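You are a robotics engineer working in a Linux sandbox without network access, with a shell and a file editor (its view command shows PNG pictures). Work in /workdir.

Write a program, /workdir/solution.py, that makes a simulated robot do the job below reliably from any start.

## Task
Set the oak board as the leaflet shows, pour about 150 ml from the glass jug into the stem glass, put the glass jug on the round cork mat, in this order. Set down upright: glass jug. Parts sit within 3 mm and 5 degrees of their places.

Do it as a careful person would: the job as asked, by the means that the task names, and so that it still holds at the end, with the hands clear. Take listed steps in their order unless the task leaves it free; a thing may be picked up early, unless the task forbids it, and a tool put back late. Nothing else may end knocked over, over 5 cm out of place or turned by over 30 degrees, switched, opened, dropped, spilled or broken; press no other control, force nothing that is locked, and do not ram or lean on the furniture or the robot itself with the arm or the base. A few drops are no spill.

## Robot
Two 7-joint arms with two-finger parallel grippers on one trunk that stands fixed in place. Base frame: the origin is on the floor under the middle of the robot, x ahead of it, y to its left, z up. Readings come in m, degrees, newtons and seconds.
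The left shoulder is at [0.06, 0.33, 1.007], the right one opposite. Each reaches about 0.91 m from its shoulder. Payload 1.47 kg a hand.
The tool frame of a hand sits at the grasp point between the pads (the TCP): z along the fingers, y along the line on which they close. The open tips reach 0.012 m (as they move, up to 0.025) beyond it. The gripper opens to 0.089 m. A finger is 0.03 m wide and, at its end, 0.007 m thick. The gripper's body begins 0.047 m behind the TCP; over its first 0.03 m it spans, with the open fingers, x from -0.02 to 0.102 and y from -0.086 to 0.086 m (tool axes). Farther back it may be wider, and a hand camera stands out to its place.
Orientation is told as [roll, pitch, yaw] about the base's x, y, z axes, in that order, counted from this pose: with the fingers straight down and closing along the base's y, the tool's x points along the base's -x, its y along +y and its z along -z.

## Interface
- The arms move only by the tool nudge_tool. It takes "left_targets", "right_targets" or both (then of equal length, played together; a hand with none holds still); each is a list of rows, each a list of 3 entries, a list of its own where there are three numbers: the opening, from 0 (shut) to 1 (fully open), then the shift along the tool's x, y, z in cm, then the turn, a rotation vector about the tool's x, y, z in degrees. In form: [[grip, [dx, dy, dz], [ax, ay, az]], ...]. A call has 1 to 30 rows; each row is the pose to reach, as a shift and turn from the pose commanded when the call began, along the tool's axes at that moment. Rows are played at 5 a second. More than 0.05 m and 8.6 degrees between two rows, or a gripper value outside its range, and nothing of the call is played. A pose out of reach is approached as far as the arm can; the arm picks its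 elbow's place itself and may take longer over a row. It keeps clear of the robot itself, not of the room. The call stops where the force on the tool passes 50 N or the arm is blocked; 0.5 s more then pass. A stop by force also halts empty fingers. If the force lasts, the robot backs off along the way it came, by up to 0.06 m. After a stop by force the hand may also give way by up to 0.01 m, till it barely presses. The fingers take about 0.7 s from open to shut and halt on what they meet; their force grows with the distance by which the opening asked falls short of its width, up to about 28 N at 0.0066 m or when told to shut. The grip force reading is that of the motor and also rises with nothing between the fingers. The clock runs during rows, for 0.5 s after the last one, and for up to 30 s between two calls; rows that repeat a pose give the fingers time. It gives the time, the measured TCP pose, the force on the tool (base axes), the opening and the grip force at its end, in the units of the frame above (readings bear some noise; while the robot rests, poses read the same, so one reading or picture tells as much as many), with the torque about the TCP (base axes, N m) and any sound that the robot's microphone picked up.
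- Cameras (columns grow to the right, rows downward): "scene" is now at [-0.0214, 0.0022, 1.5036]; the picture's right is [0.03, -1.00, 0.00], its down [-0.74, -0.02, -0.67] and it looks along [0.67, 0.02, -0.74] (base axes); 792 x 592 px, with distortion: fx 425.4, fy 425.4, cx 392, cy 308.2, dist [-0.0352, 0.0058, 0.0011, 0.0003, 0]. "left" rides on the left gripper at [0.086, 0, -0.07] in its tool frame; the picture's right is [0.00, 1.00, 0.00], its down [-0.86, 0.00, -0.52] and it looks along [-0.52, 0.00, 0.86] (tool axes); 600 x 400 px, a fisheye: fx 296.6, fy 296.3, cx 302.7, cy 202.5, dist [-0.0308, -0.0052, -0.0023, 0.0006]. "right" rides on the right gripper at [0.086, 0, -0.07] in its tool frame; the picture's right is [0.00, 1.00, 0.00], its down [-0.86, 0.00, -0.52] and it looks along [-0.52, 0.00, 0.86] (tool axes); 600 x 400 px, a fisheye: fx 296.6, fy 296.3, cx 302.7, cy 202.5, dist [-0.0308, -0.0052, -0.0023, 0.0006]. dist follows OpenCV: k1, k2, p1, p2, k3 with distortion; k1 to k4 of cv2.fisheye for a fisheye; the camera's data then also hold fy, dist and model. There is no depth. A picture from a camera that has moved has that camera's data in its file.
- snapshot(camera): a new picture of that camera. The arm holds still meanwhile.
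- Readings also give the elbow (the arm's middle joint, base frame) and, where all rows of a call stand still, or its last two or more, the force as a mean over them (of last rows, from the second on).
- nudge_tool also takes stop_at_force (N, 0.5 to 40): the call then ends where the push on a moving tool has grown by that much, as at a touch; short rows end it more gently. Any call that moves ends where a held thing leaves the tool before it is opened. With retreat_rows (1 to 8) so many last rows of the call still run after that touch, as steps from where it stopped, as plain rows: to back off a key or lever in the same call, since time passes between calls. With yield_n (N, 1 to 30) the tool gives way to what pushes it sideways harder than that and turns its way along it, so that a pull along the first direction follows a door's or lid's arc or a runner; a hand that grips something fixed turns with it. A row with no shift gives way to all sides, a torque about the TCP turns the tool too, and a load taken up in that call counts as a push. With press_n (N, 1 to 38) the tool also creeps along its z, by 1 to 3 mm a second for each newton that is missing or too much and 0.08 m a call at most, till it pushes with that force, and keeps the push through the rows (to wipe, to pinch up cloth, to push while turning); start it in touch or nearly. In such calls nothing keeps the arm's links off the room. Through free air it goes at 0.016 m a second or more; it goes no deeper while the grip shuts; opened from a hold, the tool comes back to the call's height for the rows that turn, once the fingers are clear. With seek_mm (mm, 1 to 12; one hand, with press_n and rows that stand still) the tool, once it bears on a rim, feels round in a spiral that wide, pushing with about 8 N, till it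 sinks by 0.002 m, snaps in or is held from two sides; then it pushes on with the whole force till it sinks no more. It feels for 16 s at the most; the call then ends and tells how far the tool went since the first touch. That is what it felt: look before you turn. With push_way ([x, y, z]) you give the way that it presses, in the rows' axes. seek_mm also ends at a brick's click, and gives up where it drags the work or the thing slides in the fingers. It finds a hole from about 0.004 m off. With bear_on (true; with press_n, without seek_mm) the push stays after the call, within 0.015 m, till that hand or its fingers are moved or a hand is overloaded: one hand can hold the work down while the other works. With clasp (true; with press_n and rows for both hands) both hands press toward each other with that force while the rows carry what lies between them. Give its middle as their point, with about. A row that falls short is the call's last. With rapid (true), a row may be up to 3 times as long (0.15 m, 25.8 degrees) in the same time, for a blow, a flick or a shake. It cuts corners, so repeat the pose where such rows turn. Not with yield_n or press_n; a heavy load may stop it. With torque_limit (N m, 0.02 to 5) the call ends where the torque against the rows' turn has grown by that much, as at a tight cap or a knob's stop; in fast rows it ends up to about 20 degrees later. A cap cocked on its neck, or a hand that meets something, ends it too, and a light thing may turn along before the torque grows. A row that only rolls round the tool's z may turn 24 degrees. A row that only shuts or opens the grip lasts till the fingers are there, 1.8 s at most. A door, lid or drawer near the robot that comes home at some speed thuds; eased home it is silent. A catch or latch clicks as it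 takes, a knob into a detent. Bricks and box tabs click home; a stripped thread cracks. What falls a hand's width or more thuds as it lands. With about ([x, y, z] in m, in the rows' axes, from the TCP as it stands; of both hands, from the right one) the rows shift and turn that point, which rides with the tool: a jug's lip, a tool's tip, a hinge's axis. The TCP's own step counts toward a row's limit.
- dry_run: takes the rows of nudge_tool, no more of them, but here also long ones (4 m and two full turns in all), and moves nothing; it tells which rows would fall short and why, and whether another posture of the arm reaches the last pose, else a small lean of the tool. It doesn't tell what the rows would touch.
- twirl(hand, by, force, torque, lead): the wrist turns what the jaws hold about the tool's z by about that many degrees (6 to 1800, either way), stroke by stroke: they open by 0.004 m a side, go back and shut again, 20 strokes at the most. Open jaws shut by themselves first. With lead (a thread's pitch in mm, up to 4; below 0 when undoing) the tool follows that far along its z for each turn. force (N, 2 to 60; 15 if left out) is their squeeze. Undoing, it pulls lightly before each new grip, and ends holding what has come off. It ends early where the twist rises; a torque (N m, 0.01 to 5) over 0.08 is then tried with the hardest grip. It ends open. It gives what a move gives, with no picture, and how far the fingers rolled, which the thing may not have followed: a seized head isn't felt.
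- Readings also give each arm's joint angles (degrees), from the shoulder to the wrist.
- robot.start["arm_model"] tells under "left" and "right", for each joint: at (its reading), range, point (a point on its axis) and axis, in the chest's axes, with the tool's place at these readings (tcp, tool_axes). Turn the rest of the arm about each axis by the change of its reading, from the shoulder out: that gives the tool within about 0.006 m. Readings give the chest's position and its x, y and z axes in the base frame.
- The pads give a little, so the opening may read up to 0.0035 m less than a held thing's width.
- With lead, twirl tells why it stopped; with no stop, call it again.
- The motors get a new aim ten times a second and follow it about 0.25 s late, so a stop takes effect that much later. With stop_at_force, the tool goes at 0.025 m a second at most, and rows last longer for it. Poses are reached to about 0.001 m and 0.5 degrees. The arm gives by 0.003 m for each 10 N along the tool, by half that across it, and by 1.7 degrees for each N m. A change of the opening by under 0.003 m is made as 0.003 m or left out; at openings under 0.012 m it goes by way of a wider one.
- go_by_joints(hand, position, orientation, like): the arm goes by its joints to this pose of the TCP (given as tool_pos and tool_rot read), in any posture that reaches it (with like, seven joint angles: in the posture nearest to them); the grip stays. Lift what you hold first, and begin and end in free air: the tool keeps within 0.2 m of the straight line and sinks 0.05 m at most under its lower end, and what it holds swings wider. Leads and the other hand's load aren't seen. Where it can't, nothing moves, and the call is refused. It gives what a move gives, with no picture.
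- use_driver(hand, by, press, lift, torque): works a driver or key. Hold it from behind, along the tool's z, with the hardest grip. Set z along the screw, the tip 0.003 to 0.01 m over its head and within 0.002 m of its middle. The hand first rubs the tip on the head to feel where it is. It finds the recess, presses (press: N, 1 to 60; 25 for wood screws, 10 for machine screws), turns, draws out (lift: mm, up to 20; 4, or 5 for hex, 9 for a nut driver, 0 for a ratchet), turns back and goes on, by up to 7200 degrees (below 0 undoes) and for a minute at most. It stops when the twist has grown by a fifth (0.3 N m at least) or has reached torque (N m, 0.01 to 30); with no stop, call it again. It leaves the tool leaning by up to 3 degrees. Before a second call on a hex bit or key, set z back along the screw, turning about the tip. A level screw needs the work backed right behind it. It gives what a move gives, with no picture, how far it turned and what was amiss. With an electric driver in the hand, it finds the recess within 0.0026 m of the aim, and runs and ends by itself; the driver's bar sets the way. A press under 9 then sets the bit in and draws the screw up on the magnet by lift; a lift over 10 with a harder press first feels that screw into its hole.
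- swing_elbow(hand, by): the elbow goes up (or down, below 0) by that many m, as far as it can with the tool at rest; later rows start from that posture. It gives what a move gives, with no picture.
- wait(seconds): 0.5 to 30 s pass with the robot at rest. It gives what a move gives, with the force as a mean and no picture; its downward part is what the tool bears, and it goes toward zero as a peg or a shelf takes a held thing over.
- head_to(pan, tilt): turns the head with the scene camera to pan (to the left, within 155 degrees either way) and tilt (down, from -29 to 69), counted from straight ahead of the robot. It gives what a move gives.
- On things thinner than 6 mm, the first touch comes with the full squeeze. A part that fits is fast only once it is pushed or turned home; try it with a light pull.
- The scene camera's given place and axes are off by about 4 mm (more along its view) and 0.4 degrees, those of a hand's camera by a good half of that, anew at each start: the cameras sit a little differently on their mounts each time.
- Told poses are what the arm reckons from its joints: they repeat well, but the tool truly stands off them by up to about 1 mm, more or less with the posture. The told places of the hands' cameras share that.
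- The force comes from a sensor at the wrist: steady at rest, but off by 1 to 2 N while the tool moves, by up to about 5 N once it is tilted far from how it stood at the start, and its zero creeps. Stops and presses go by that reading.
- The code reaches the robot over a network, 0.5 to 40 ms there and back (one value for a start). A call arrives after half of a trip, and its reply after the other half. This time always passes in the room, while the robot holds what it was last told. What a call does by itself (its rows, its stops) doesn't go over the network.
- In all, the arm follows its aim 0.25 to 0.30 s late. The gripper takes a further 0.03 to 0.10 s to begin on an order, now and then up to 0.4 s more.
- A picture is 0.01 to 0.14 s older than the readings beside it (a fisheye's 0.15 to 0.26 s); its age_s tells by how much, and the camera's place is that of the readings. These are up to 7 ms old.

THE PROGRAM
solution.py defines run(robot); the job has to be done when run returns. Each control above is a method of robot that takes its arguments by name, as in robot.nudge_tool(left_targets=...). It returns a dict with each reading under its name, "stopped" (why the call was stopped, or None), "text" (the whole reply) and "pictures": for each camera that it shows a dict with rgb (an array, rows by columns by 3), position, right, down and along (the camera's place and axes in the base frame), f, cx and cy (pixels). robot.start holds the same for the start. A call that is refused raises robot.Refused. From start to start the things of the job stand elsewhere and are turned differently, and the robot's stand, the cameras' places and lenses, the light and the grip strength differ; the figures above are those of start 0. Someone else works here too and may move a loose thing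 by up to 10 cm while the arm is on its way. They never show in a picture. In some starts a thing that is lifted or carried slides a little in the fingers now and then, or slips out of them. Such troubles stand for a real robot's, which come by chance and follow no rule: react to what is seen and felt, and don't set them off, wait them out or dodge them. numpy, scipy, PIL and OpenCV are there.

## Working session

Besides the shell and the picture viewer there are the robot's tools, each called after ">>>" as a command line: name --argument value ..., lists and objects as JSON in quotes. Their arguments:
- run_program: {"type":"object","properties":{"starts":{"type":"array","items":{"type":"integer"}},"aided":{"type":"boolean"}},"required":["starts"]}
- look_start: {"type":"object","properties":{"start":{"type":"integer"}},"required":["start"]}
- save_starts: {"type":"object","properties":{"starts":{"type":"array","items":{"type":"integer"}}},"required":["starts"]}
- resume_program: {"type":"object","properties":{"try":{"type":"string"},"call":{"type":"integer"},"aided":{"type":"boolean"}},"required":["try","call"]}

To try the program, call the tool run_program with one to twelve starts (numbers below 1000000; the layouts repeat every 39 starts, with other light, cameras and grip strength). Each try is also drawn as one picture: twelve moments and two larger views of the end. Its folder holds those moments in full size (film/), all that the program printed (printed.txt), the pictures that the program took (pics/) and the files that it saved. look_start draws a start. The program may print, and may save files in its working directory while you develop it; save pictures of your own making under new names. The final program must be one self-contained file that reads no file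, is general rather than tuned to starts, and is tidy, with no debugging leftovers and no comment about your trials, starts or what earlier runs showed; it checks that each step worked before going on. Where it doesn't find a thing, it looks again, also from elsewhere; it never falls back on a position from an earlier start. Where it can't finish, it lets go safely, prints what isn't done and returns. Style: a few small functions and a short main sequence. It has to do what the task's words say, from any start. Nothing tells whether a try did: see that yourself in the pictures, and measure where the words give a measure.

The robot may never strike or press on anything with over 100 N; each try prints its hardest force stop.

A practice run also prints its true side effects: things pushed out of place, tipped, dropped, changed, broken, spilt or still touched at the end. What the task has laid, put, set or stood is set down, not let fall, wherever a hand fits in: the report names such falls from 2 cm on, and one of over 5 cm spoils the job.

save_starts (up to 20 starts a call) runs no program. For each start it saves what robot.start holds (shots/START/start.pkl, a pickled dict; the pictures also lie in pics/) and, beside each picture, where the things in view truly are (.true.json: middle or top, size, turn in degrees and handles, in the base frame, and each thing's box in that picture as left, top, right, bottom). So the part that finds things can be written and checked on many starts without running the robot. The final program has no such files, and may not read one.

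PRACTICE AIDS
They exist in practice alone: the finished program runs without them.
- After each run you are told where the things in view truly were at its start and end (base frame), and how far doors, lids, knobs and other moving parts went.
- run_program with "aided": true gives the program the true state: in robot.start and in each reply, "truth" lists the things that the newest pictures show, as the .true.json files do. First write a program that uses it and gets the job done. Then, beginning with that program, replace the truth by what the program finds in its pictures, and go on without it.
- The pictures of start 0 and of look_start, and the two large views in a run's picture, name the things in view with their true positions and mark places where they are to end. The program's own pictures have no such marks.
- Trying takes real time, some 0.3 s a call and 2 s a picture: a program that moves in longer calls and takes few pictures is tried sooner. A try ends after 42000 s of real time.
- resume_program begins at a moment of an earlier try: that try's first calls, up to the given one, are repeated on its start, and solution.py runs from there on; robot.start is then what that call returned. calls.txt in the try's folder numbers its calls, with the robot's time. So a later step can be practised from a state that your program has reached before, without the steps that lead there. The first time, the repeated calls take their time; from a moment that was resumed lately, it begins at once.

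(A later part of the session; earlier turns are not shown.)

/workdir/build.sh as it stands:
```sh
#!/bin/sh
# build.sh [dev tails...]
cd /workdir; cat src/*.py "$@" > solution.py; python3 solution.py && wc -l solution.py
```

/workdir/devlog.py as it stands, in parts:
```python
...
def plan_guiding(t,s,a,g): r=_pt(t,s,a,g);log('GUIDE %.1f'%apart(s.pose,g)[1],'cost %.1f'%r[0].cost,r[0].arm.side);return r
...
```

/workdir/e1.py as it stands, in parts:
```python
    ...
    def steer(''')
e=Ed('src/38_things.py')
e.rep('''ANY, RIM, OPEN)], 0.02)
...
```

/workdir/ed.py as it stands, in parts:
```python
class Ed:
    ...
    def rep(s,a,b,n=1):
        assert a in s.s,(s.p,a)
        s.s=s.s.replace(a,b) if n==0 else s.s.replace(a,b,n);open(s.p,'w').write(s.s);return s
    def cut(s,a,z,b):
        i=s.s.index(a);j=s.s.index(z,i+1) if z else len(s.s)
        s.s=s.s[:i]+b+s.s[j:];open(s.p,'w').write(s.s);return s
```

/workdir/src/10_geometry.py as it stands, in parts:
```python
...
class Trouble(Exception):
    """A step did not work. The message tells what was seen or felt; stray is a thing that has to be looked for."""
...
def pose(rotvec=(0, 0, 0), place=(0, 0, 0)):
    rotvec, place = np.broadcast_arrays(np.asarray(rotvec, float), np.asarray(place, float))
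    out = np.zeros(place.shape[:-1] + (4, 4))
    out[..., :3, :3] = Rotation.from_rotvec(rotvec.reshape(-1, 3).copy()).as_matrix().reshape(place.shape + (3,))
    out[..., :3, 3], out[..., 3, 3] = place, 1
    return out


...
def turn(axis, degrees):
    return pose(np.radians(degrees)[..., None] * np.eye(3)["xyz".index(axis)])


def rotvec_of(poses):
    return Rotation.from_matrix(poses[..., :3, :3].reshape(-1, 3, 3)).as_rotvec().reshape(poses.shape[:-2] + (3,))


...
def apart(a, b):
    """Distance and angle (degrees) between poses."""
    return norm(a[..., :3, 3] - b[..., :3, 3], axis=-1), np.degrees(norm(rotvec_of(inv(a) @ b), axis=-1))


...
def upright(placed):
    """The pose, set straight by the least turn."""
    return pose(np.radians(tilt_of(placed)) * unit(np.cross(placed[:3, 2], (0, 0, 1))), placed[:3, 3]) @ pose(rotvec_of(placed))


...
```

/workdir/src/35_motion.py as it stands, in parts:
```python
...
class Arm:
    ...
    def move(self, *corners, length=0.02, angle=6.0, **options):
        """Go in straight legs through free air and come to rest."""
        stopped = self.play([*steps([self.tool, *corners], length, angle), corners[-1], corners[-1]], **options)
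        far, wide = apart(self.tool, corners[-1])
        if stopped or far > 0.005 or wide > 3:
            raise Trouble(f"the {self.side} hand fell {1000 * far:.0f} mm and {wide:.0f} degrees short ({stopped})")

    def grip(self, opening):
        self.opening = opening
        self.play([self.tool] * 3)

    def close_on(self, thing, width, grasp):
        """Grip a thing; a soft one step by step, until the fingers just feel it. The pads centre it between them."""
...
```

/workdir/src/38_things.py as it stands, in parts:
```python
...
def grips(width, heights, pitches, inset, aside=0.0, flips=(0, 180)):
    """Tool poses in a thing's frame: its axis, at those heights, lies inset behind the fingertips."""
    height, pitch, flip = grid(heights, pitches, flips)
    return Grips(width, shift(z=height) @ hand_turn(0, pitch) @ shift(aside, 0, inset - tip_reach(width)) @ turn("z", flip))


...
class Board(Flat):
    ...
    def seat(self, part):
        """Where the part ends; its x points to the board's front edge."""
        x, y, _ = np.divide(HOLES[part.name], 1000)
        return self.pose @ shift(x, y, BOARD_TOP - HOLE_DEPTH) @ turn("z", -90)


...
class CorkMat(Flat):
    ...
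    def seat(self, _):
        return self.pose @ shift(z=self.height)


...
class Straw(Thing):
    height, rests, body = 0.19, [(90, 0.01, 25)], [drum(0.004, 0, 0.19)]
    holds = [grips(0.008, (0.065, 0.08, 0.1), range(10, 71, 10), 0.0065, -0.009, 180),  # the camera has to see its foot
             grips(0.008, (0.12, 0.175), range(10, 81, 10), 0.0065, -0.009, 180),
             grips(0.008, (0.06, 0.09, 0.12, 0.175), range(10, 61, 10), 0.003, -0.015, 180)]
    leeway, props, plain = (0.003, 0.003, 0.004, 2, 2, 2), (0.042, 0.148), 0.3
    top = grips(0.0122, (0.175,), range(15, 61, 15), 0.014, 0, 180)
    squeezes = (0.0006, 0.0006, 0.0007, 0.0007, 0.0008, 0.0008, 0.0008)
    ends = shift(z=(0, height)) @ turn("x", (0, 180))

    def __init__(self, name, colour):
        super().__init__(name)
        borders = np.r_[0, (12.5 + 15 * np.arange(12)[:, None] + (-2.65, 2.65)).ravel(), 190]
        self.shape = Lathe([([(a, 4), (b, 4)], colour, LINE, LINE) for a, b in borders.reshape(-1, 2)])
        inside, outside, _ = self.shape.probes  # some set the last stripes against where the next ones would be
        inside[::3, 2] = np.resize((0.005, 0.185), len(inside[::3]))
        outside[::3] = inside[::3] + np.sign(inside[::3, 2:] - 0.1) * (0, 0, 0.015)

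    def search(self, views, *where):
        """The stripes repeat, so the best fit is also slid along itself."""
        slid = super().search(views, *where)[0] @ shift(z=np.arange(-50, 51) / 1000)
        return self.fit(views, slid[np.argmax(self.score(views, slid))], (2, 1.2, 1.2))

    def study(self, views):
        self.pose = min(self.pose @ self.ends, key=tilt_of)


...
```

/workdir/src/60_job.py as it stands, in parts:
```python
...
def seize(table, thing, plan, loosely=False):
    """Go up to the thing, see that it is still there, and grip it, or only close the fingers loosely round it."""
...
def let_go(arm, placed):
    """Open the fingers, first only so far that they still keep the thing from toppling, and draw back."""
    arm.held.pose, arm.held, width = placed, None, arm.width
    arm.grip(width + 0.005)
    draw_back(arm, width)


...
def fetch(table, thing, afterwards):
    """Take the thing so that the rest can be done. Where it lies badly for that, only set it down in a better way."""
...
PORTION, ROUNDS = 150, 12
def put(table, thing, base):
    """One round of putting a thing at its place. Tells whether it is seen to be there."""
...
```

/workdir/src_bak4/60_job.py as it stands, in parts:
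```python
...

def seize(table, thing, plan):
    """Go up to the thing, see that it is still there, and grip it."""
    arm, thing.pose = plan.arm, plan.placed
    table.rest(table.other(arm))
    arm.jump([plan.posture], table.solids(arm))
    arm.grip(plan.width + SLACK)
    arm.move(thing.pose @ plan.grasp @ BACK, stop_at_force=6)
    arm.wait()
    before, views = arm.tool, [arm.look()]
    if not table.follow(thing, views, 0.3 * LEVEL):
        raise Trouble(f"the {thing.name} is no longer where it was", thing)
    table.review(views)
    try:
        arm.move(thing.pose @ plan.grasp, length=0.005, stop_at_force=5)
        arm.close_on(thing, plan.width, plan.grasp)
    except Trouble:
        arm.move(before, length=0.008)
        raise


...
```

```bash
cd /workdir && cat src/60_job.py
```

```text
# ---------------------------------------------------------------- handling

HOPS = turn("z", 137.5 * np.arange(12)) @ shift(0.00033 * np.arange(12) ** 0.5)  # a spiral round the aim


def seize(table, thing, plan, loosely=False):
    """Go up to the thing, see that it is still there, and grip it, or only close the fingers loosely round it."""
    arm, thing.pose = plan.arm, plan.placed
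    table.rest(table.other(arm))
    arm.jump([plan.posture], table.solids(arm))
    arm.grip(plan.width + SLACK)
    arm.move(thing.pose @ plan.grasp @ BACK, stop_at_force=6)
    arm.wait()
    before, views = arm.tool, [arm.look()]
    if not table.follow(thing, views, 0.3 * LEVEL):
        raise Trouble(f"the {thing.name} is no longer where it was", thing)
    table.review(views)
    try:
        arm.move(thing.pose @ plan.grasp, length=0.005, stop_at_force=5)
        if loosely:
            arm.grip(plan.width)
        else:
            arm.close_on(thing, plan.width, plan.grasp)
    except Trouble:
        arm.move(before, length=0.008)
        raise


def take(table, thing, plan):
    """Grip the thing and lift it; of a softly held one, see that it comes along."""
    arm = plan.arm
    seize(table, thing, plan)
    arm.move(shift(z=0.015) @ arm.tool, length=0.004)
    if arm.opening:
        seen, _ = thing.best_fit([arm.look()], (arm.tool @ arm.hold, thing.pose), 0.3)
        if thing.middle(seen)[2] < thing.middle(thing.pose)[2] + 0.006:
            let_go(arm, thing.pose)
            raise Trouble(f"the {thing.name} did not come along")
    arm.move(LIFT @ thing.pose @ plan.grasp, length=0.012)


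def bring(table, arm, goals):
    """Carry the held thing over the goal that comes easiest, and give that; None if the arm reaches none."""
    cost, postures = setting_down(table, arm.held, goals, arm, arm.width, inv(arm.hold)[None])
    best = np.argmin(cost)
    if np.isinf(cost.min()):
        return None
    table.rest(table.other(arm))
    if arm.held is table.jug:
        arm.move(*way_over(arm.tool, LIFT @ goals[best] @ inv(arm.hold)), length=0.012, angle=3)
    else:
        arm.jump(postures[:, best], table.solids(arm))
    return goals[best]


def hover(arm, goal, height):
    arm.move(shift(z=height) @ goal @ inv(arm.hold), length=0.012, stop_at_force=5)
    arm.wait()


def aim(table, arm, goal, base):
    """Come down over the goal with the hand's camera on the base. Gives the error of that hand."""
    views = []
    for height in (0.11, 0.075, 0.04):
        hover(arm, goal, height)
        views.append(arm.look())
    return table.anchor(views, base)


def dip(arm, watch, mouth):
    """Lower the held part some way into its hole. Tells whether it went in.
    A firmly held part stops the hand where it meets the rim; a softly held one slides up in the fingers."""
    arm.steer(mouth + (0, 0, 0.003))
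    for depth in (0.003, 0.009):
        arm.steer(mouth - (0, 0, depth), 0.0008, stop_at_force=2.5)
        if arm.opening:
            watch.has_slid()
        if arm.foot()[2] > mouth[2] - depth / 2:
            return False
    return True


def enter_hole(arm, watch, goal):
    """Find the hole by dips close round the aim: of thick parts as they were gripped, then as they are seen."""
    hover(arm, goal, HOLE_DEPTH + 0.012)
    mouths = (goal @ shift(z=HOLE_DEPTH) @ HOPS)[:, :3, 3]
    if not arm.held.props and any(dip(arm, watch, mouth) for mouth in mouths[:6]):
        return True
    for _ in range(2):
        hover(arm, goal, HOLE_DEPTH + 0.012)
        watch.has_slid()
    return (watch.shown or not arm.opening) and any(dip(arm, watch, mouth) for mouth in mouths)


def release(arm, goal):
    """Lower the held thing until it bears, and let go."""
    foot = np.r_[arm.foot()[:2], goal[2, 3] + stand_off(arm.held, arm.width, inv(arm.hold))]
    beyond = 0.001 if arm.opening else 0.015
    if all(arm.steer(foot - (0, 0, beyond), 0.0012, stop_at_force=force) > beyond + short for force, short in ((2, 0.003), (3, 0.009))):
        raise Trouble(f"the {arm.held.name} does not go down")
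    let_go(arm, goal)


def let_go(arm, placed):
    """Open the fingers, first only so far that they still keep the thing from toppling, and draw back."""
    arm.held.pose, arm.held, width = placed, None, arm.width
    arm.grip(width + 0.005)
    draw_back(arm, width)


def draw_back(arm, width):
    for _ in range(3):
        arm.wait()
    arm.grip(width + SLACK)
    arm.move(arm.tool @ BACK, length=0.008)
    arm.move(RISE @ arm.tool)
    arm.grip(FULL_OPENING)


def set_down(table, arm, goals, base=None):
    """Set the held thing down at one of the goals; precisely, if they lie on a base. Tells whether that worked."""
    for slack in (0.005, 0.007, 0.01, 0.015):
        goal = bring(table, arm, goals)
        if goal is None:
            break
        error = aim(table, arm, goal, base)
        hover(arm, error @ goal, 0.04)
        watch = not arm.held.drop and Watch(table, arm, base, error)
        slid = watch and watch.has_slid(slack)
        ready = not slid and (not watch or not watch.hole or enter_hole(arm, watch, error @ goal))
        table.rest(table.other(arm))
        if ready:
            release(arm, error @ goal)
            return True
        arm.move(shift(z=0.09) @ arm.tool, length=0.012)
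        if not slid:
            break
    return False


def put_aside(table, arm):
    """Set the held thing down where it was or on a free spot; if it hangs so that nothing else will do, a little aslant."""
    spots, across = (arm.held.pose, *table.parking(arm.held)), np.radians(arm.hold[1, :3])
    if not any(set_down(table, arm, spot @ SPINS @ pose(slant * across)) for slant in (0, 5, -5, 10, -10) for spot in spots):
        raise Trouble(f"no place to put the {arm.held.name} aside")


def fetch(table, thing, afterwards):
    """Take the thing so that the rest can be done. Where it lies badly for that, only set it down in a better way."""
    plan = plan_pick(table, thing, thing.pose, afterwards)
    if plan.arm:
        return take(table, thing, plan)
    for spot in table.parking(thing):
        if plan_pick(table, thing, spot, afterwards).cost < 8:
            goals = spot[None] if thing is table.jug else spot @ SPINS
            plan = plan_pick(table, thing, thing.pose, partial(setting_down, table, thing, goals))
            if plan.arm:
                take(table, thing, plan)
                return set_down(table, plan.arm, goals)
    raise Trouble(f"no way to take the {thing.name}")


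# ---------------------------------------------------------------- the job

PORTION, ROUNDS = 150, 12


def put(table, thing, base):
    """One round of putting a thing at its place. Tells whether it is seen to be there."""
    arm = table.holder(thing)
    if arm and not set_down(table, arm, base.seat(thing) @ SPINS, base):
        put_aside(table, arm)
    table.inspect(thing, base)
    if base.seats(thing):
        return True
    if isinstance(thing, Straw) and apart(thing.pose, base.seat(thing))[0] < 0.005:
        straighten(table, thing)
    else:
        fetch(table, thing, partial(setting_down, table, thing, base.seat(thing) @ SPINS))


def straighten(table, straw):
    """Push a straw that leans in its hole upright with one finger, while the other keeps it from going over."""
    lean = np.degrees(np.arctan2(*straw.pose[2, 1::-1]))
    plan, way = plan_guiding(table, straw, (lean - 90, lean + 90), upright(straw.pose))
    seize(table, straw, plan, loosely=True)
    plan.arm.move(straw.pose @ way[-1] @ plan.grasp, length=0.001)
    straw.pose = straw.pose @ way[-1]
    draw_back(plan.arm, plan.width)


def face(table, scoop):
    """One round of setting the scoop and turning it in its hole, from above, until it opens to the front."""
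    if not put(table, scoop, table.board):
        return False
    wrong = np.degrees(rotvec_of(inv(scoop.pose) @ table.board.seat(scoop))[2])
    if abs(wrong) < 3:
        return True
    plan, way = plan_guiding(table, scoop, (-15, 0, 15, 165, 180, 195), scoop.pose @ turn("z", wrong))
    seize(table, scoop, plan)
    plan.arm.move(*(scoop.pose @ way @ inv(scoop.pose) @ plan.arm.tool))
    let_go(plan.arm, scoop.pose @ way[-1])


def pour(table):
    """One round of pouring. Tells whether enough is in the glass."""
    jug, glass, arm = table.jug, table.glass, table.holder(table.jug)
    if not arm:
        table.inspect(jug)
        fetch(table, jug, partial(pouring, table))
        return False
    cost, headings = pouring(table, arm, arm.width, inv(arm.hold)[None])
    if np.isinf(cost.min()):
        return put_aside(table, arm)

    def tools(tilts):
        return pour_poses(glass, headings[np.argmin(cost)], tilts)[:, 0] @ inv(arm.hold)

    watcher = table.other(arm)
    table.rest(watcher)
    arm.move(*way_over(arm.tool, tools([0])[0]), length=0.012, angle=3)
    if Watch(table, arm, table.board).has_slid(0.006):
        return False
    swept = carry_balls(tools([30, 60, 90]), np.vstack([hand_balls(arm.width)[-7:], arm.load()]))
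    view = watcher.peek(glass.pose[:3, 3] + (0, 0, 0.125), 0.19, 12, table.solids(watcher) + as_solids(swept))
    if not table.follow(glass, [view], 0.2 * LEVEL):
        table.inspect(glass)
        return False
    jug.shape = jug.drained
    return tip(arm, tools, lambda: glass.filling(watcher.look()))


def tip(arm, tools, filling):
    """Tip the jug until the portion is in the glass, then right it. A stream that dries up comes back
    in a gush, so the jug keeps turning all the time."""
    tilt, lacking = 0, PORTION - filling()
    try:
        while lacking > 12 and tilt < 92:
            tilt, before = max(40, tilt + 0.7), tilt
            stopped = arm.play(tools(np.linspace(before, tilt, 2 + int(tilt - before) // 2)[1:]))
            if stopped:
                raise Trouble(f"the jug can't be tipped ({stopped})")
            lacking = PORTION - filling()
    finally:
        if arm.held:
            arm.play(tools(np.linspace(tilt, 0, 25)[1:]))
    return PORTION - filling() < 20


def recover(table, stray):
    """Lift the hands clear, and look for what has strayed."""
    for arm in table.arms:
        if arm.tool[2, 3] < TABLE + 0.2:
            arm.play(steps([arm.tool, shift(z=TABLE + 0.21 - arm.tool[2, 3]) @ arm.tool], 0.01))
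        if not arm.held and arm.opening < FULL_OPENING:
            arm.grip(FULL_OPENING)
    if stray:
        table.seek(stray)


def persist(table, step):
    """Repeat a step until it is done. Tells whether it is."""
    last, table.setbacks = None, 0
    for _ in range(ROUNDS):
        try:
            if last:
                recover(table, getattr(last, "stray", None))
            if step():
                return True
            last = None
        except (Trouble, table.robot.Refused) as trouble:
            print(f"Trouble: {trouble}")
            last, table.setbacks = trouble, table.setbacks + 1
    return False


def clear_hands(table):
    """Set down whatever is still held, and take the arms out of the way."""
    for arm in table.arms:
        if arm.held:
            put_aside(table, arm)
    table.rest()
    return True


def run(robot):
    table = Table(robot)
    job = {"find everything": table.survey,
           **{f"set the {part.name}": partial(put, table, part, table.board) for part in table.parts},
           "pour 150 ml": partial(pour, table),
           "put the jug on the cork mat": partial(put, table, table.jug, table.cork)}
    job["set the scoop"] = partial(face, table, table.scoop)
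    while job and persist(table, next(iter(job.values()))):
        del job[next(iter(job))]
    persist(table, partial(clear_hands, table))
    print("Not done: " + ", ".join(job) if job else "Done.")
```

```bash
cd /workdir && cat exp6.py | head -120; cat devlog.py; cat only.py lean.py; cat tr.sh sg.sh; cat td.py t.py
```

```text
def _tl(a):
    a.look();return [min(x['tilt'],180-x['tilt']) for x in _ST['truth'] if 'red paper' in x['name']][0]
def _run(robot):
    table=Table(robot);table.survey();s=table.parts[-2];b=table.board;table.review=lambda v:0
    table.inspect(s);fetch(table,s,partial(setting_down,table,s,b.seat(s)@SPINS));set_down(table,table.holder(s),b.seat(s)@SPINS,b)
    out=[];fo=table.follow;table.follow=lambda *a:fo(*a) or True
    for i in range(12):
        kind='EHF'[i%3]
        s.top=grips(.008,(.19,),(5,15,25,35),.012,.0115,180)
        try:
            V=table.look_round(s.middle(s.pose),.235,(25,25),b,s)
            if FAKE: s.pose=b.seat(s)@LEANS[1+i%8]
            else: s.pose=s.best_fit(V,b.seat(s)@LEANS)[0]
            t0=tilt_of(s.pose)
            plan,way=plan_guiding(table,s,np.arange(0,360,15),upright(s.pose));a=plan.arm
            seize(table,s,plan);res=[]
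            s.pose=s.pose@way[-1];s.pose[:2,3]=b.seat(s)[:2,3];g=s.pose@plan.grasp
            for rep in range(3):
                if rep: a.close_on(s,.008,plan.grasp)
                if kind!='H':
                    r0=.008 if kind=='E' else .014;t=np.linspace(0,1,60)
                    way=[pose(place=p)@g for p in (turn('z',1080*t)@shift(r0*(1-t)))[:,:3,3]]
                    a.move(way[0],length=.002);a.play(np.array(way))
                a.move(g,length=.002)
                a.held=None;r=[_tl(a)];a.grip(.0122)
                for _ in range(3): a.wait()
                r.append(_tl(a));a.grip(.03);robot.wait(seconds=3);r.append(_tl(a));res.append('%d%d%d'%tuple(np.minimum(r,9)))
                if r[-1]>1: break
            else: a.move(shift(z=-.008)@a.tool,shift(z=-.008)@a.tool@shift(y=.024*(-1)**(i//4)),length=.003)
            out.append('%s%.0f:%s'%(kind,t0,','.join(res)));log(out[-1])
            a.move(shift(z=.02)@a.tool,length=.005);a.move(RISE@a.tool@BACK);a.grip(FULL_OPENING)
        except Trouble as e: out.append('T '+str(e)[:14]);recover(table,None)
    _print(' '.join(out))


# ---- dev logging tail
import pickle as _pk, time as _tm, traceback as _tb
np.set_printoptions(precision=2,suppress=True,linewidth=200)
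_LOG=dict(views=[],fits=[]);_ST=dict(n=0,t=0)
def log(*a):
    with open('log.txt','a') as f: _print('[%d %.0f]'%(_ST['n'],_ST['t']),*a,file=f)
class _Proxy:
    def __init__(s,r): s._r=r;s.start=r.start;s.Refused=r.Refused
    def __getattr__(s,n):
        f=getattr(s._r,n)
        def g(**k):
            _ST['n']+=1
            try: r=f(**k)
            except s.Refused as e: _ST['n']-=1;log('REFUSED',n,e);raise
            _ST['k']=_ST.get('k',-1)+(n=='snapshot')
            _ST['t']=r.get('time',_ST['t']);_ST['last']=r
            if 'truth' in r and n=='snapshot': _ST['truth']=r['truth'];_moved(r)
            if n!='snapshot':
                rest=[l for l in r['text'].split('\n') if l.split(':')[0] not in r]
                if r.get('stopped') or 'sound' in r['text'] or 'reach' in r['text']: log(' ',n,{a:b for a,b in k.items() if 'targets' not in a and n=='nudge_tool'},r.get('stopped'),'|',' '.join(rest)[:150],r.get('sound',''))
            return r
        return g
_vi=View.__init__
def _vinit(s,p): _vi(s,p);s.n=_ST['n'];s.k=_ST.get('k',-1);s.truth=_ST.get('truth');_LOG['views'].append(None);s.slot=len(_LOG['views'])-1;_LIVE.add(s)
import weakref as _wr
_LIVE=_wr.WeakSet()
def _vdel(s):
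    if s.slot is not None: _LOG['views'][s.slot]=(s.n,s.k,s.pose,np.packbits(s.free>.5),s.truth)
View.__del__=_vdel
View.__init__=_vinit
def keep(name,views,shape,P):
    _LOG['fits'].append((_ST['n'],name,P,[(v.n,v.pose,np.float32(trace(v,shape,inv(v.pose)@P)[1:3])) for v in views]))
def tilt(P): return np.degrees(np.arccos(np.clip(P[2,2],-1,1)))
_KEY={'glass':'stem glass','goji dish':'goji','board':'oak','left mat':'grey','right mat':'grey','red straw':'red paper','green straw':'green paper'}
def terr(t,P):
    x=[x for x in _ST.get('truth',[]) if _KEY.get(t.name,t.name.split()[0]) in x['name']];m=t.middle(P)
    if not x: return 'at %s tilt %.1f'%(np.round(m*1000,1),tilt(P))
    x=min(x,key=lambda x:norm(m-x.get('centre',x.get('top'))))
    return 'err %s tilt %.1f/%.0f'%(np.round(1000*(m-x.get('centre',x.get('top'))),1),tilt(P),x.get('tilt',0))
def _wrap(name):
    f=getattr(Table,name)
    def g(s,thing,views,*a,**k):
        t0=_tm.process_time();ok=f(s,thing,views,*a,**k)
        if thing.pose is None: log(name,thing.name,'NOT FOUND');return ok
        keep(thing.name,views,thing.shape,thing.pose)
        log(name,thing.name,bool(ok),'score %.2f share %.2f'%(thing.score(views,thing.pose),Thing.fit(thing,views,thing.pose,(1.2,))[1]),terr(thing,thing.pose),'%.1fs'%(_tm.process_time()-t0));return ok
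    setattr(Table,name,g)
_wrap('find');_wrap('follow')
_WAS={}
def _moved(r):
    for x in r['truth']:
        if 'grey' in x['name'] or 'top' in x: continue
        c=np.array(x.get('centre',x.get('top')));w=_WAS.get(x['name']);_WAS[x['name']]=c,_ST['n']
        if w and norm(c-w[0])>.003 and _ST.get('busy','?') not in x['name']: log('MOVED',x['name'],1000*(c-w[0]),'since',w[1],'tilt',x.get('tilt'))
_pp=plan_pick
def plan_pick(table,thing,*a):
    t0=_tm.process_time();p=_pp(table,thing,*a)
    if p.arm and a[0] is thing.pose: log('plan',thing.name,'cost %.2f'%p.cost,p.arm.side,p.width,'pitch %.0f'%np.degrees(np.arcsin(np.clip(-p.grasp[2,2],-1,1))),'camup %.1f'%p.grasp[2,0],'z %.3f'%p.grasp[2,3],np.round(np.degrees(p.posture)),'%.1fs'%(_tm.process_time()-t0))
    return p
def _after(cls,name,fn,pre=lambda *a,**k:None):
    f=getattr(cls,name)
    def g(*a,**k):
        b=pre(*a,**k);r=f(*a,**k)
        try: fn(r,b,*a,**k)
        except Exception as e: log('LOGERR',name,repr(e))
        return r
    setattr(cls,name,g)
_al=align
def align(*a,**k):
    r=_al(*a,**k);_ST['share']=r[1];return r
def _d(T): return '%s %s'%(np.round(1000*T[:3,3],1),np.round(np.degrees(rotvec_of(T)),1))
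_lr=Table.look_round
def _lr2(*a,**k): _ST['views']=v=_lr(*a,**k);return v
Table.look_round=_lr2
def _held(a):
    x=[x for x in _ST.get('truth',[]) if _KEY.get(a.held.name,a.held.name.split()[0]) in x['name']]
    return (1000*carry(inv(a.tool),np.array([x[0]['centre']]))[0],x[0]['tilt']) if x else (np.full(3,np.nan),np.nan)
_bf=Thing.best_fit
def _bf2(t,V,*a): r=_bf(t,V,*a);_ST['bf']=V,*r;return r
Thing.best_fit=_bf2
def _wa(r,B,w,slack=0):
    a=w.arm;V,P,sh=_ST['bf'];keep('watch '+a.held.name,V,a.held.shape,P);c,_=_held(a);_LOG.setdefault('watch',[]).append((_ST['n'],a.held.name,a.tool,B,P,[(v.n,v.pose,np.packbits(v.free>.5),v.hole) for v in V],slack,c-_ST['c0']))
    d=carry(inv(a.tool),V[1].pose[None,:3,3])[0]
    log('watch','ADOPT' if r and slack else '' if w.shown else 'UNSEEN',np.round(1000*(P-B)[:3,3],1),'%.1fdeg'%np.degrees(norm((P-B)[:3,2])),'sh %.2f'%sh,terr(a.held,P),*(['SLID',np.round(c-_ST['c0'])] if norm(c-_ST['c0'])>2.5 else []),'side %.1f %.2f'%(abs(unit(d)[1]),norm(d)) if slack else '')
_after(Watch,'has_slid',_wa,lambda w,*a:w.arm.tool@w.arm.hold)
_dip=dip
def dip(a,w,m):
    H=a.hold;r=_dip(a,w,m);log('DIP',r,np.round(1000*(a.foot()-m),1),'slide %.1f'%(1000*(inv(H)@a.hold)[2,3]));return r
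_lg=draw_back
def draw_back(a,w):
    if 'paper' not in _ST.get('busy',''): return _lg(a,w)
    out=[]
    def see(): a.look();out.extend([x['tilt'] for x in _ST.get('truth',[]) if _ST['busy'] in x['name']])
    def pl(*x,**k): r=Arm.play(a,*x,**k);see();return r
    see();a.play=pl
    try: _lg(a,w)
    finally: del a.play;log('letgo tilts',out)
def _an(r,b,t,views,base):
    if base: keep(base.name,views[-1:],base.shape,r@base.pose);log('anchor',len(views),_d(inv(base.pose)@r@base.pose),'%.2f'%_ST['share'])
_after(Table,'anchor',_an)
def _dc(v):
    w=View.__new__(View);w.__dict__.update(v.__dict__);w.slot=None;return w
copy=_dc
_SQ=[]
def _sq(r,b,a):
    if 'close_on' in (sys._getframe(2).f_code.co_name,sys._getframe(3).f_code.co_name):
        _SQ.append(a.squeeze)
        if len(_SQ)==3: log('squeeze asked %.1f got %.1f F'%(1000*a.opening,1000*a.width),*_SQ);_SQ.clear()
_after(Arm,'wait',_sq)
import sys
_pt=plan_guiding
def plan_guiding(t,s,a,g): r=_pt(t,s,a,g);log('GUIDE %.1f'%apart(s.pose,g)[1],'cost %.1f'%r[0].cost,r[0].arm.side);return r
_ps=persist
def persist(t,step):
    _ST['bad']=0
    try: r=_ps(t,step)
    except StopIteration: r=False
    nm=getattr(step,'func',step).__name__+' '+' '.join(x.name for x in getattr(step,'args',())[1:2])
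    log('STEP',nm,r)
    if not r: print('FAILED',nm);_ps(t,partial(clear_hands,t))
    return True
_eh=enter_hole
def enter_hole(*a):
    r=_eh(*a);log('ENTER',r);return r
def _se(r,b,f,t):
    if sys._getframe(2).f_code.co_name!='put': return
    apart(f.seat(t),t.pose)[0]<.03 and log('SEATS' if r else 'not seated',t.name,*([_d(inv(f.seat(t))@t.pose),terr(t,f.seat(t))] if apart(f.seat(t),t.pose)[0]<.03 else []))
    if r: _ST['busy']='?'
_after(Flat,'seats',_se)
def _co(r,b,a,t,w,g): _ST['busy']=_KEY.get(t.name,t.name.split()[0]);keep('ref '+t.name,[a.look()],t.shape,a.tool@a.hold);_ST['c0']=_held(a)[0];log('closed %.1f F %.1f'%(1000*a.width,a.squeeze))
_after(Arm,'close_on',_co)
_after(Arm,'steer',lambda r,b,a,foot,*_,**k:sys._getframe(2).f_code.co_name!='dip' and log('steer off',np.round(1000*((a.tool@a.hold)[:3,3]-foot),1),_ST['last'].get(a.side+'_mean force')))
_after(Glass,'filling',lambda r,b,g,v:log('filling %.0f'%r,[x['tilt'] for x in _ST.get('truth',[]) if 'jug' in x['name']],'%.1f'%_ST['t'],_ST['last'].get('left_force')))
_print=print
def print(*a):
    log('PRINT',*a);_ST['bad']=_ST.get('bad',0)+('nowhere' in a[0] or 'no way' in a[0])
    if _ST['bad']>1: _ST['bad']=0;raise StopIteration
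    a[0].startswith('Trouble') or _print(*a)
_run=run
def run(robot):
    try: _run(_Proxy(robot))
    except Exception as e: log(_tb.format_exc());_print('CRASH',repr(e))
    finally:
        for v in list(_LIVE): _vdel(v)
        _pk.dump(_LOG,open('log.pkl','wb'))


# ---- dev: only some parts
_put0=put;_pour0=pour
def put(table,thing,base): return _put0(table,thing,base) if any(k in thing.name for k in ONLY) else True
_face0=face
def face(table,s): return _face0(table,s) if 'scoop' in ONLY else True
def pour(table): return _pour0(table) if 'jug' in ONLY else True
_ins=Table.inspect;_once=set()
def _ins2(t,th,b=None):
    _ins(t,th,b)
    if isinstance(th,Straw) and b and b.seats(th) and th not in _once: _once.add(th);th.pose=th.pose@turn('z',np.random.uniform(0,360))@turn('y',9)@turn('z',70)
Table.inspect=_ins2
#!/bin/sh
for d in /workdir/runs/$1*; do echo "== ${d##*start}: $(grep "STEP\|Trouble" $d/log.txt | sed 's/^\[\([0-9]*\) [0-9]*\]/\1/;s/PRINT Trouble: the //;s/PRINT Trouble: //;s/is no longer where it was/gone/;s/was not seen in its place/notseen/;s/is nowhere to be seen/nowhere/' | grep -v "STEP.*True" | awk '{k=$0;sub(/^[0-9]* /,"",k); if(k==p){n++}else{if(n>1)printf("x%d",n);printf("; %s",substr($0,1,60));n=1;p=k}} END{if(n>1)printf("x%d",n)}')"; done
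#!/bin/sh
# sg.sh RUN step-regex [grep -v extra] : the log of one step
awk -v p="$2" '{b=b"\n"$0} /STEP/{if($0~"STEP.*"p){print b;exit};b=""}' /workdir/runs/$1/log.txt | grep -v "as much as was asked;.* | \|^\$${3:+\\|$3}" | sed 's/  */ /g;s/\[ /[/g;s/ \]/]/g;s/^\[\([0-9]*\) [0-9]*\]/\1/;s/ [0-9.]*s$//;s/PRINT Trouble/T/;s/score //;s/share //;s/True/+/' | cut -c1-${W:-130}
"""td.py start: the dev build (solution.py with devlog) on the fake robot: catches wrapper errors"""
import os,sys;os.environ['OMP_NUM_THREADS']='1'
src=open('/workdir/solution.py').read();i=src.index('# ---- dev');exec(compile(src[:i],'solution','exec'))
exec(open('/workdir/fake.py').read());n=int(sys.argv[1]);stub(n)
trace=lambda *a:[np.zeros((99,3)),np.zeros((99,2)),np.zeros((99,2)),np.zeros((99,3))]
exec(compile(src[i:],'tail','exec'))
os.chdir('/tmp');open('log.txt','w');r=Fake(n);rp=r.reply;TT=list(truth_of(n).values());r.reply=lambda:dict(rp(),truth=TT)
_Proxy.bw=r.bw;run(r);os.system("grep 'LOGERR\\|Trouble\\|Error\\|File' log.txt|cut -c1-150|uniq -f2|head -20;grep -c STEP.*True log.txt")
"""t.py [starts]: the whole job on the fake robot"""
import os;os.environ['OMP_NUM_THREADS']='1';os.environ['OPENBLAS_NUM_THREADS']='1'
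import glob,sys
for _f in sorted(glob.glob('/workdir/src/*.py')): exec(compile(open(_f).read(),_f,'exec'))
exec(open('fake.py').read())
def one(n):
    import io,contextlib,traceback
    G=globals();stub(n);r=Fake(n);t0=time.time();out=io.StringIO();tk=take;pp=plan_pick;N=[0]
    def take2(table,thing,p):
        print('%s%s:%s%.1f%s'%(thing.name[:3],'(%d)'%N[0] if N[0]>1 else '',p.arm.side[0],p.cost,'' if p.width==thing.holds[0].width else '*'),end=' ');N[0]=0;return tk(table,thing,p)
    def pp2(*a): N[0]+=1;return pp(*a)
    G['take']=take2;G['plan_pick']=pp2;G['tip']=lambda *a:True
    G['persist']=lambda table,step:any(step() for _ in range(8))
    if os.environ.get('ONLY'):
        pt=put
        def put2(table,thing,base):
            if any(k in thing.name for k in os.environ['ONLY'].split(',')): return pt(table,thing,base)
            thing.pose=base.seat(thing);return True
        G['put']=put2
        if 'jug' not in os.environ['ONLY']: G['pour']=lambda t:True
    with contextlib.redirect_stdout(out):
        try: run(r)
        except Trouble as e: print('TROUBLE',e,[f.name for f in traceback.extract_tb(e.__traceback__)][4:])
        except Exception as e: print('CRASH',repr(e)[:100],[(f.name,f.lineno) for f in traceback.extract_tb(e.__traceback__)][-3:])
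    return '%d [%.0fs %dp cpu %.0f] '%(n,r.t,r.pics,time.time()-t0)+out.getvalue().strip().replace('Done.','')
if __name__=='__main__':
    from multiprocessing import Pool
    for l in Pool(2,maxtasksperchild=1).imap(one,[int(a) for a in sys.argv[1:]] or range(39)): print(l,flush=True)
```

```bash
cd /workdir && cat fake.py; ls runs | tail -12; grep -h "RESULT\|TRY" runs/041_start*/log.txt | head -50
```

```text
"""kinematic stand-in for the robot: catches code errors and tests the planner (perception is stubbed with the truth)"""
import pickle,json,sys,os,time
def truth_of(s):
    T={}
    for c in ('scene','left','right'):
        for x in json.load(open(f'/workdir/shots/{s}/pics/000_{c}.true.json'))['things']: T[x['name']]=x
    return T
class Fake:
    class Refused(Exception): pass
    def __init__(s,n):
        s.start=pickle.load(open(f'/workdir/shots/{n}/start.pkl','rb'));s.t=0;s.pics=0
        s.ch={k:Chain(s.start,k) for k in ('left','right')};s.q={k:np.radians(s.start[k+'_joint angles']) for k in s.ch};s.w={k:.089 for k in s.ch};s.bw={k:0 for k in s.ch}
    def reply(s):
        r=dict(time=s.t,stopped=None,text='',pictures=s.start['pictures'])
        for k,c in s.ch.items():
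            T=c.forward(s.q[k])[0]
            r.update({k+'_tool_pos':T[:3,3],k+'_tool_rot':Rotation.from_matrix((T@turn('y',180))[:3,:3]).as_euler('xyz',degrees=True),k+'_joint angles':np.degrees(s.q[k]),k+'_width':s.w[k],k+'_force':[0,0,0],k+'_finger_force':5*(s.w[k]<=s.bw[k]),k+'_mean force':[0,0,0]})
        return r
    def wait(s,seconds): s.t+=seconds;return s.reply()
    def head_to(s,**k): return s.reply()
    def snapshot(s,camera): s.pics+=1;return s.reply()
    def go_by_joints(s,hand,position,orientation,like): s.t+=1+np.abs(np.radians(like)-s.q[hand]).max();s.q[hand]=np.radians(like);return s.reply()
    def nudge_tool(s,left_targets=None,right_targets=None,**o):
        k,rows=('left',left_targets) if left_targets else ('right',right_targets);c=s.ch[k];T=c.forward(s.q[k])[0];last=T
        assert len(rows)<=30
        for g,d,a in rows:
            G=T@pose(np.radians(a),np.array(d)/100);far,wide=apart(last,G);assert far<=.05 and wide<=8.6 and 0<=g<=1;last=G
            s.q[k]=c.solve(s.q[k],G,4)[0];s.w[k]=max(g*.089,s.bw[k])
        s.t+=.5+.2*len(rows);return s.reply()
def true_pose(t,T,n):
    key={'glass':'stem glass','board':'oak','red straw':'red paper','green straw':'green paper'}.get(t.name,t.name.split()[0])
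    b=T['oak board']['centre']
    if t.name=='leaflet': return shift(b[0]+.115,b[1]-.03,.74)@turn('z',-90)
    if t.name=='left mat': g=T['stem glass'];return shift(*g['centre'][:2],.74)@turn('z',g['yaw'])@shift(-.06,-.06)
    if t.name=='right mat': g=T['wooden seed scoop'];return shift(*g['centre'][:2],.74)@turn('z',g['yaw'])@shift(-.028,-.09)
    x=[x for k,x in T.items() if key in k][0]
    if 'top' in x: return shift(*x['top'][:2],.74)
    if t.name=='jug': return shift(*x['centre'][:2],.748)@turn('z',x['yaw']-90)@shift(.018)
    if x['tilt']<3: return shift(*x['centre'][:2],x['foot_top_z'][0])@turn('z',x['yaw'])
    if t.name=='scoop': return shift(*x['centre'])@turn('z',x['yaw']-180)@turn('y',95)@turn('z',-90)@shift(z=-.046)
    return shift(*x['centre'])@turn('z',x['yaw']+SIGN)@turn('y',x['tilt'])@shift(z=-t.height/2)
SIGN=-90
def stub(n):
    T=truth_of(n);G=globals()
    G['align']=lambda sights,place,spread,spans=0:(np.zeros(len(spread)),0.9)
    Thing.search=Strawberry.search=lambda t,v,sp,h=0:(true_pose(t,T,n) if t.pose is None else t.pose,0.9)
    for c in (Thing,Straw,Jar,Jug,Scoop,Strawberry): c.fit=lambda t,v,g,spans=0,loose=1:(g,0.9);c.score=lambda t,v,p:np.full(p.shape[:-2],0.9);c.study=lambda t,v:None
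    def flip(t,v): t.pose=max(t.pose@t.ends,key=lambda p:p[2,2])
    Straw.study=flip
    co=Arm.close_on
    def close_on(a,t,w,g): a.robot.bw[a.side]=w-.0005;co(a,t,w,g)
    Arm.close_on=close_on
    gr=Arm.grip
    def grip(a,o):
        if o>a.robot.bw[a.side]+.008: a.robot.bw[a.side]=0
        gr(a,o)
    Arm.grip=grip
    class V:
        def __init__(s,p): s.pose=np.eye(4);s.free=np.zeros(1)
        def shows(s,p): return np.ones(1)
        def hide(s,b): pass
    G['View']=V;G['likeness']=lambda sh,v,p,c=None:np.zeros(p.shape[:-2])
    G['trace']=lambda *a:[np.zeros((99,3))]*4;Glass.filling=lambda g,v,n=[0]:n.append(0) or 12*len(n)
037_start132
038_start119
038_start122
038_start127
038_start132
039_start122
040_start119
040_start122
040_start127
041_start119
041_start127
042_start127
```

```bash
cd /workdir && cat runs/041_start*/printed.txt runs/040_start*/printed.txt; grep -h "follow red" runs/041_start*/log.txt | cut -c1-110 | head -30; grep -h squeeze runs/04[01]_start*/log.txt | awk '{m=($9+$10+$11)/3; print $5, $7, m}' | sort -k3 -n | awk '{a[NR]=$0} END{print NR; for(i=1;i<=NR;i+=int(NR/15))print a[i]; print a[NR]}'
```

```text
E7:122 T the fingers di F7:111,100,013 E4:188 H8:100,088 F7:111,088 E8:111,188 H7:100,000,077 F8:188 E7:000,000,088 H8:014 F7:088
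E7:077 H7:014 F4:999 E9:000,000,000 H7:100,017 F7:999 E9:077 H7:000,111,099 F9:017 E7:077 H7:088 F7:088
A8:888 T no way to the top of T no way to the top of T no way to the top of T no way to the top of T no way to the top of T no way to the top of T no way to the top of T no way to the top of T no way to the top of T no way to the top of T no way to the top of T no way to the top of
A0:010 B9:114 C9:005 D10:111,003 A10:999 B9:088 C8:000,000,000 D9:002 T the red straw is no  B2:000,100,110 C7:188 D8:000,004 A8:188
A1:777 B7:567 C7:888 D8:005 A7:777 B7:177 C7:000,488 D8:000,004 A10:999 B9:000,099 C9:000,004 D9:001,119 A9:000
[40 83] follow red straw True score 0.76 share 0.63 err [ 0.3  0.3 -0.3] tilt 90.0/90 0.1s
[46 95] follow red straw True score 0.54 share 0.68 err [ 0.3  0.6 -0.3] tilt 90.0/90 0.0s
[134 200] follow red straw True score 0.43 share 0.38 err [-0.1  1.1  0.8] tilt 7.3/8 0.0s
[183 278] follow red straw True score 0.44 share 0.45 err [-0.6  0.6  1.3] tilt 1.7/2 0.0s
[235 351] follow red straw True score 0.45 share 0.42 err [-0.2  0.3  0.7] tilt 7.2/8 0.0s
[331 504] follow red straw True score 0.43 share 0.40 err [-0.7  0.   1.6] tilt 3.6/4 0.0s
[366 567] follow red straw True score 0.37 share 0.51 err [-0.3  1.5  2.1] tilt 8.4/8 0.0s
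[433 653] follow red straw True score 0.44 share 0.46 err [-1.   0.   1.2] tilt 7.2/8 0.0s
[505 767] follow red straw True score 0.37 share 0.47 err [-0.8  1.4  1.5] tilt 7.6/8 0.0s
[568 872] follow red straw True score 0.44 share 0.42 err [-1.2  0.2  1. ] tilt 6.8/8 0.0s
[630 950] follow red straw True score 0.36 share 0.45 err [-0.7  0.6  1.1] tilt 7.7/7 0.0s
[665 1014] follow red straw True score 0.42 share 0.40 err [-1.   0.7  1. ] tilt 7.3/8 0.0s
[751 1155] follow red straw True score 0.41 share 0.50 err [-0.4  0.9  0.4] tilt 7.8/8 0.0s
[783 1203] follow red straw True score 0.45 share 0.44 err [-0.4 -0.1  0.6] tilt 7.4/7 0.0s
[38 82] follow red straw True score 0.76 share 0.62 err [-0.4  1.1  0. ] tilt 90.1/90 0.1s
[44 94] follow red straw True score 0.53 share 0.76 err [-0.3  1.1  0. ] tilt 89.9/90 0.0s
[136 198] follow red straw True score 0.48 share 0.65 err [0.4 0.4 0. ] tilt 7.4/173 0.0s
[185 274] follow red straw True score 0.41 share 0.71 err [-0.3  0.3  0.2] tilt 6.9/173 0.0s
[216 321] follow red straw True score 0.41 share 0.69 err [-0.4 -0.6  0.3] tilt 3.8/176 0.0s
[265 397] follow red straw True score 0.48 share 0.62 err [0.6 1.4 0.5] tilt 9.4/171 0.0s
[362 552] follow red straw True score 0.48 share 0.64 err [0.1 0.7 0.1] tilt 7.1/173 0.0s
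[424 631] follow red straw True score 0.41 share 0.63 err [-0.4 -0.  -0. ] tilt 7.2/173 0.0s
[463 698] follow red straw True score 0.48 share 0.64 err [0.7 0.9 0.6] tilt 9.4/171 0.0s
[502 762] follow red straw True score 0.41 share 0.73 err [ 0.2 -0.8 -0.2] tilt 6.8/173 0.0s
[588 864] follow red straw True score 0.47 share 0.57 err [0.5 1.4 0.8] tilt 9.2/171 0.0s
[622 925] follow red straw True score 0.47 share 0.59 err [ 0.4  0.9 -0.1] tilt 7.2/173 0.0s
[666 997] follow red straw True score 0.47 share 0.63 err [ 0.9  1.3 -0.4] tilt 7.1/173 0.0s
[702 1052] follow red straw True score 0.46 share 0.57 err [ 0.6  1.2 -0.2] tilt 7.0/172 0.0s
169
7.4 7.7 0
7.3 7.9 0.0333333
7.4 8.2 0.0333333
7.4 7.5 0.0666667
7.4 8.2 0.0666667
7.4 7.7 0.1
7.3 7.9 0.166667
7.2 7.7 0.3
7.3 7.9 0.433333
7.4 7.3 0.533333
7.4 7.8 0.733333
7.3 7.7 0.9
7.4 7.0 1.16667
7.3 7.3 1.4
7.4 7.3 1.56667
7.4 7.9 1.83333
7.4 7.0 2.3
```

```bash
cd /workdir && cp -r src src_bak5 && cat > q.py <<'E'
from ed import Ed
e=Ed('src/60_job.py')
e.rep('''def seize(table, thing, plan, loosely=False):
    """Go up to the thing, see that it is still there, and grip it, or only close the fingers loosely round it."""''','''def seize(table, thing, plan):
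    """Go up to the thing, see that it is still there, and grip it."""''')
e.rep('''        if loosely:
            arm.grip(plan.width)
        else:
            arm.close_on(thing, plan.width, plan.grasp)
''','''        arm.close_on(thing, plan.width, plan.grasp)
''')
e.rep('''    arm.grip(width + 0.005)
    draw_back(arm, width)


def draw_back(arm, width):
''','''    arm.grip(width + 0.005)
''')
e.rep('''    raise Trouble(f"no way to take the {thing.name}")
''','''    raise Trouble(f"no way to take the {thing.name}")


def guide(table, thing, sides, goal):
    """Take a thing that stands in its hole at the top, from one of those sides, and move it toward the goal."""
    plan, way = plan_guiding(table, thing, sides, goal)
    seize(table, thing, plan)
    plan.arm.move(*(thing.pose @ way @ inv(thing.pose) @ plan.arm.tool), length=0.002)
    let_go(plan.arm, thing.pose @ way[-1])
''')
e.rep('PORTION, ROUNDS = 150, 12','PORTION, ROUNDS = 150, 20')
e.cut('    if isinstance(thing, Straw) and apart','def face','''    seat = base.seat(thing)
    if isinstance(thing, Straw) and apart(thing.pose, seat)[0] < 0.006:  # it leans in its hole: stand it on its foot
        guide(table, thing, np.arange(0, 360, 15), pose(rotvec_of(upright(thing.pose)), seat[:3, 3] - (0, 0, 0.0015)))
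    else:
        fetch(table, thing, partial(setting_down, table, thing, seat @ SPINS))


''')
e.cut('    plan, way = plan_guiding(table, scoop','def pour','''    guide(table, scoop, (-15, 0, 15, 165, 180, 195), scoop.pose @ turn("z", wrong))


''')
e.rep('''table.jug, table.cork)}''','''table.jug, table.cork),
           "see that the straws still stand": lambda: all(put(table, straw, table.board) for straw in table.parts[-2:])}''')
Ed('src/38_things.py').rep('''    top = grips(0.0122, (0.175,), range(15, 61, 15), 0.014, 0, 180)
''','''    top, play = grips(0.008, (0.19,), range(5, 36, 10), 0.012, 0.01, 180), 0.002
''')
e=Ed('devlog.py')
e.rep('_lg=draw_back\ndef draw_back(a,w):','_lg=let_go\ndef let_go(a,w):')
e.rep("('nowhere' in a[0] or 'no way' in a[0])","(1 if 'nowhere' in a[0] or 'no way' in a[0] else .19)")
E
python3 q.py; ./build.sh devlog.py lean.py && time python3 td.py 7; ./build.sh devlog.py
```

```text
1743 solution.py
14
Done.
1738 solution.py
real	1m3.849s
user	1m2.701s
sys	0m1.107s
```

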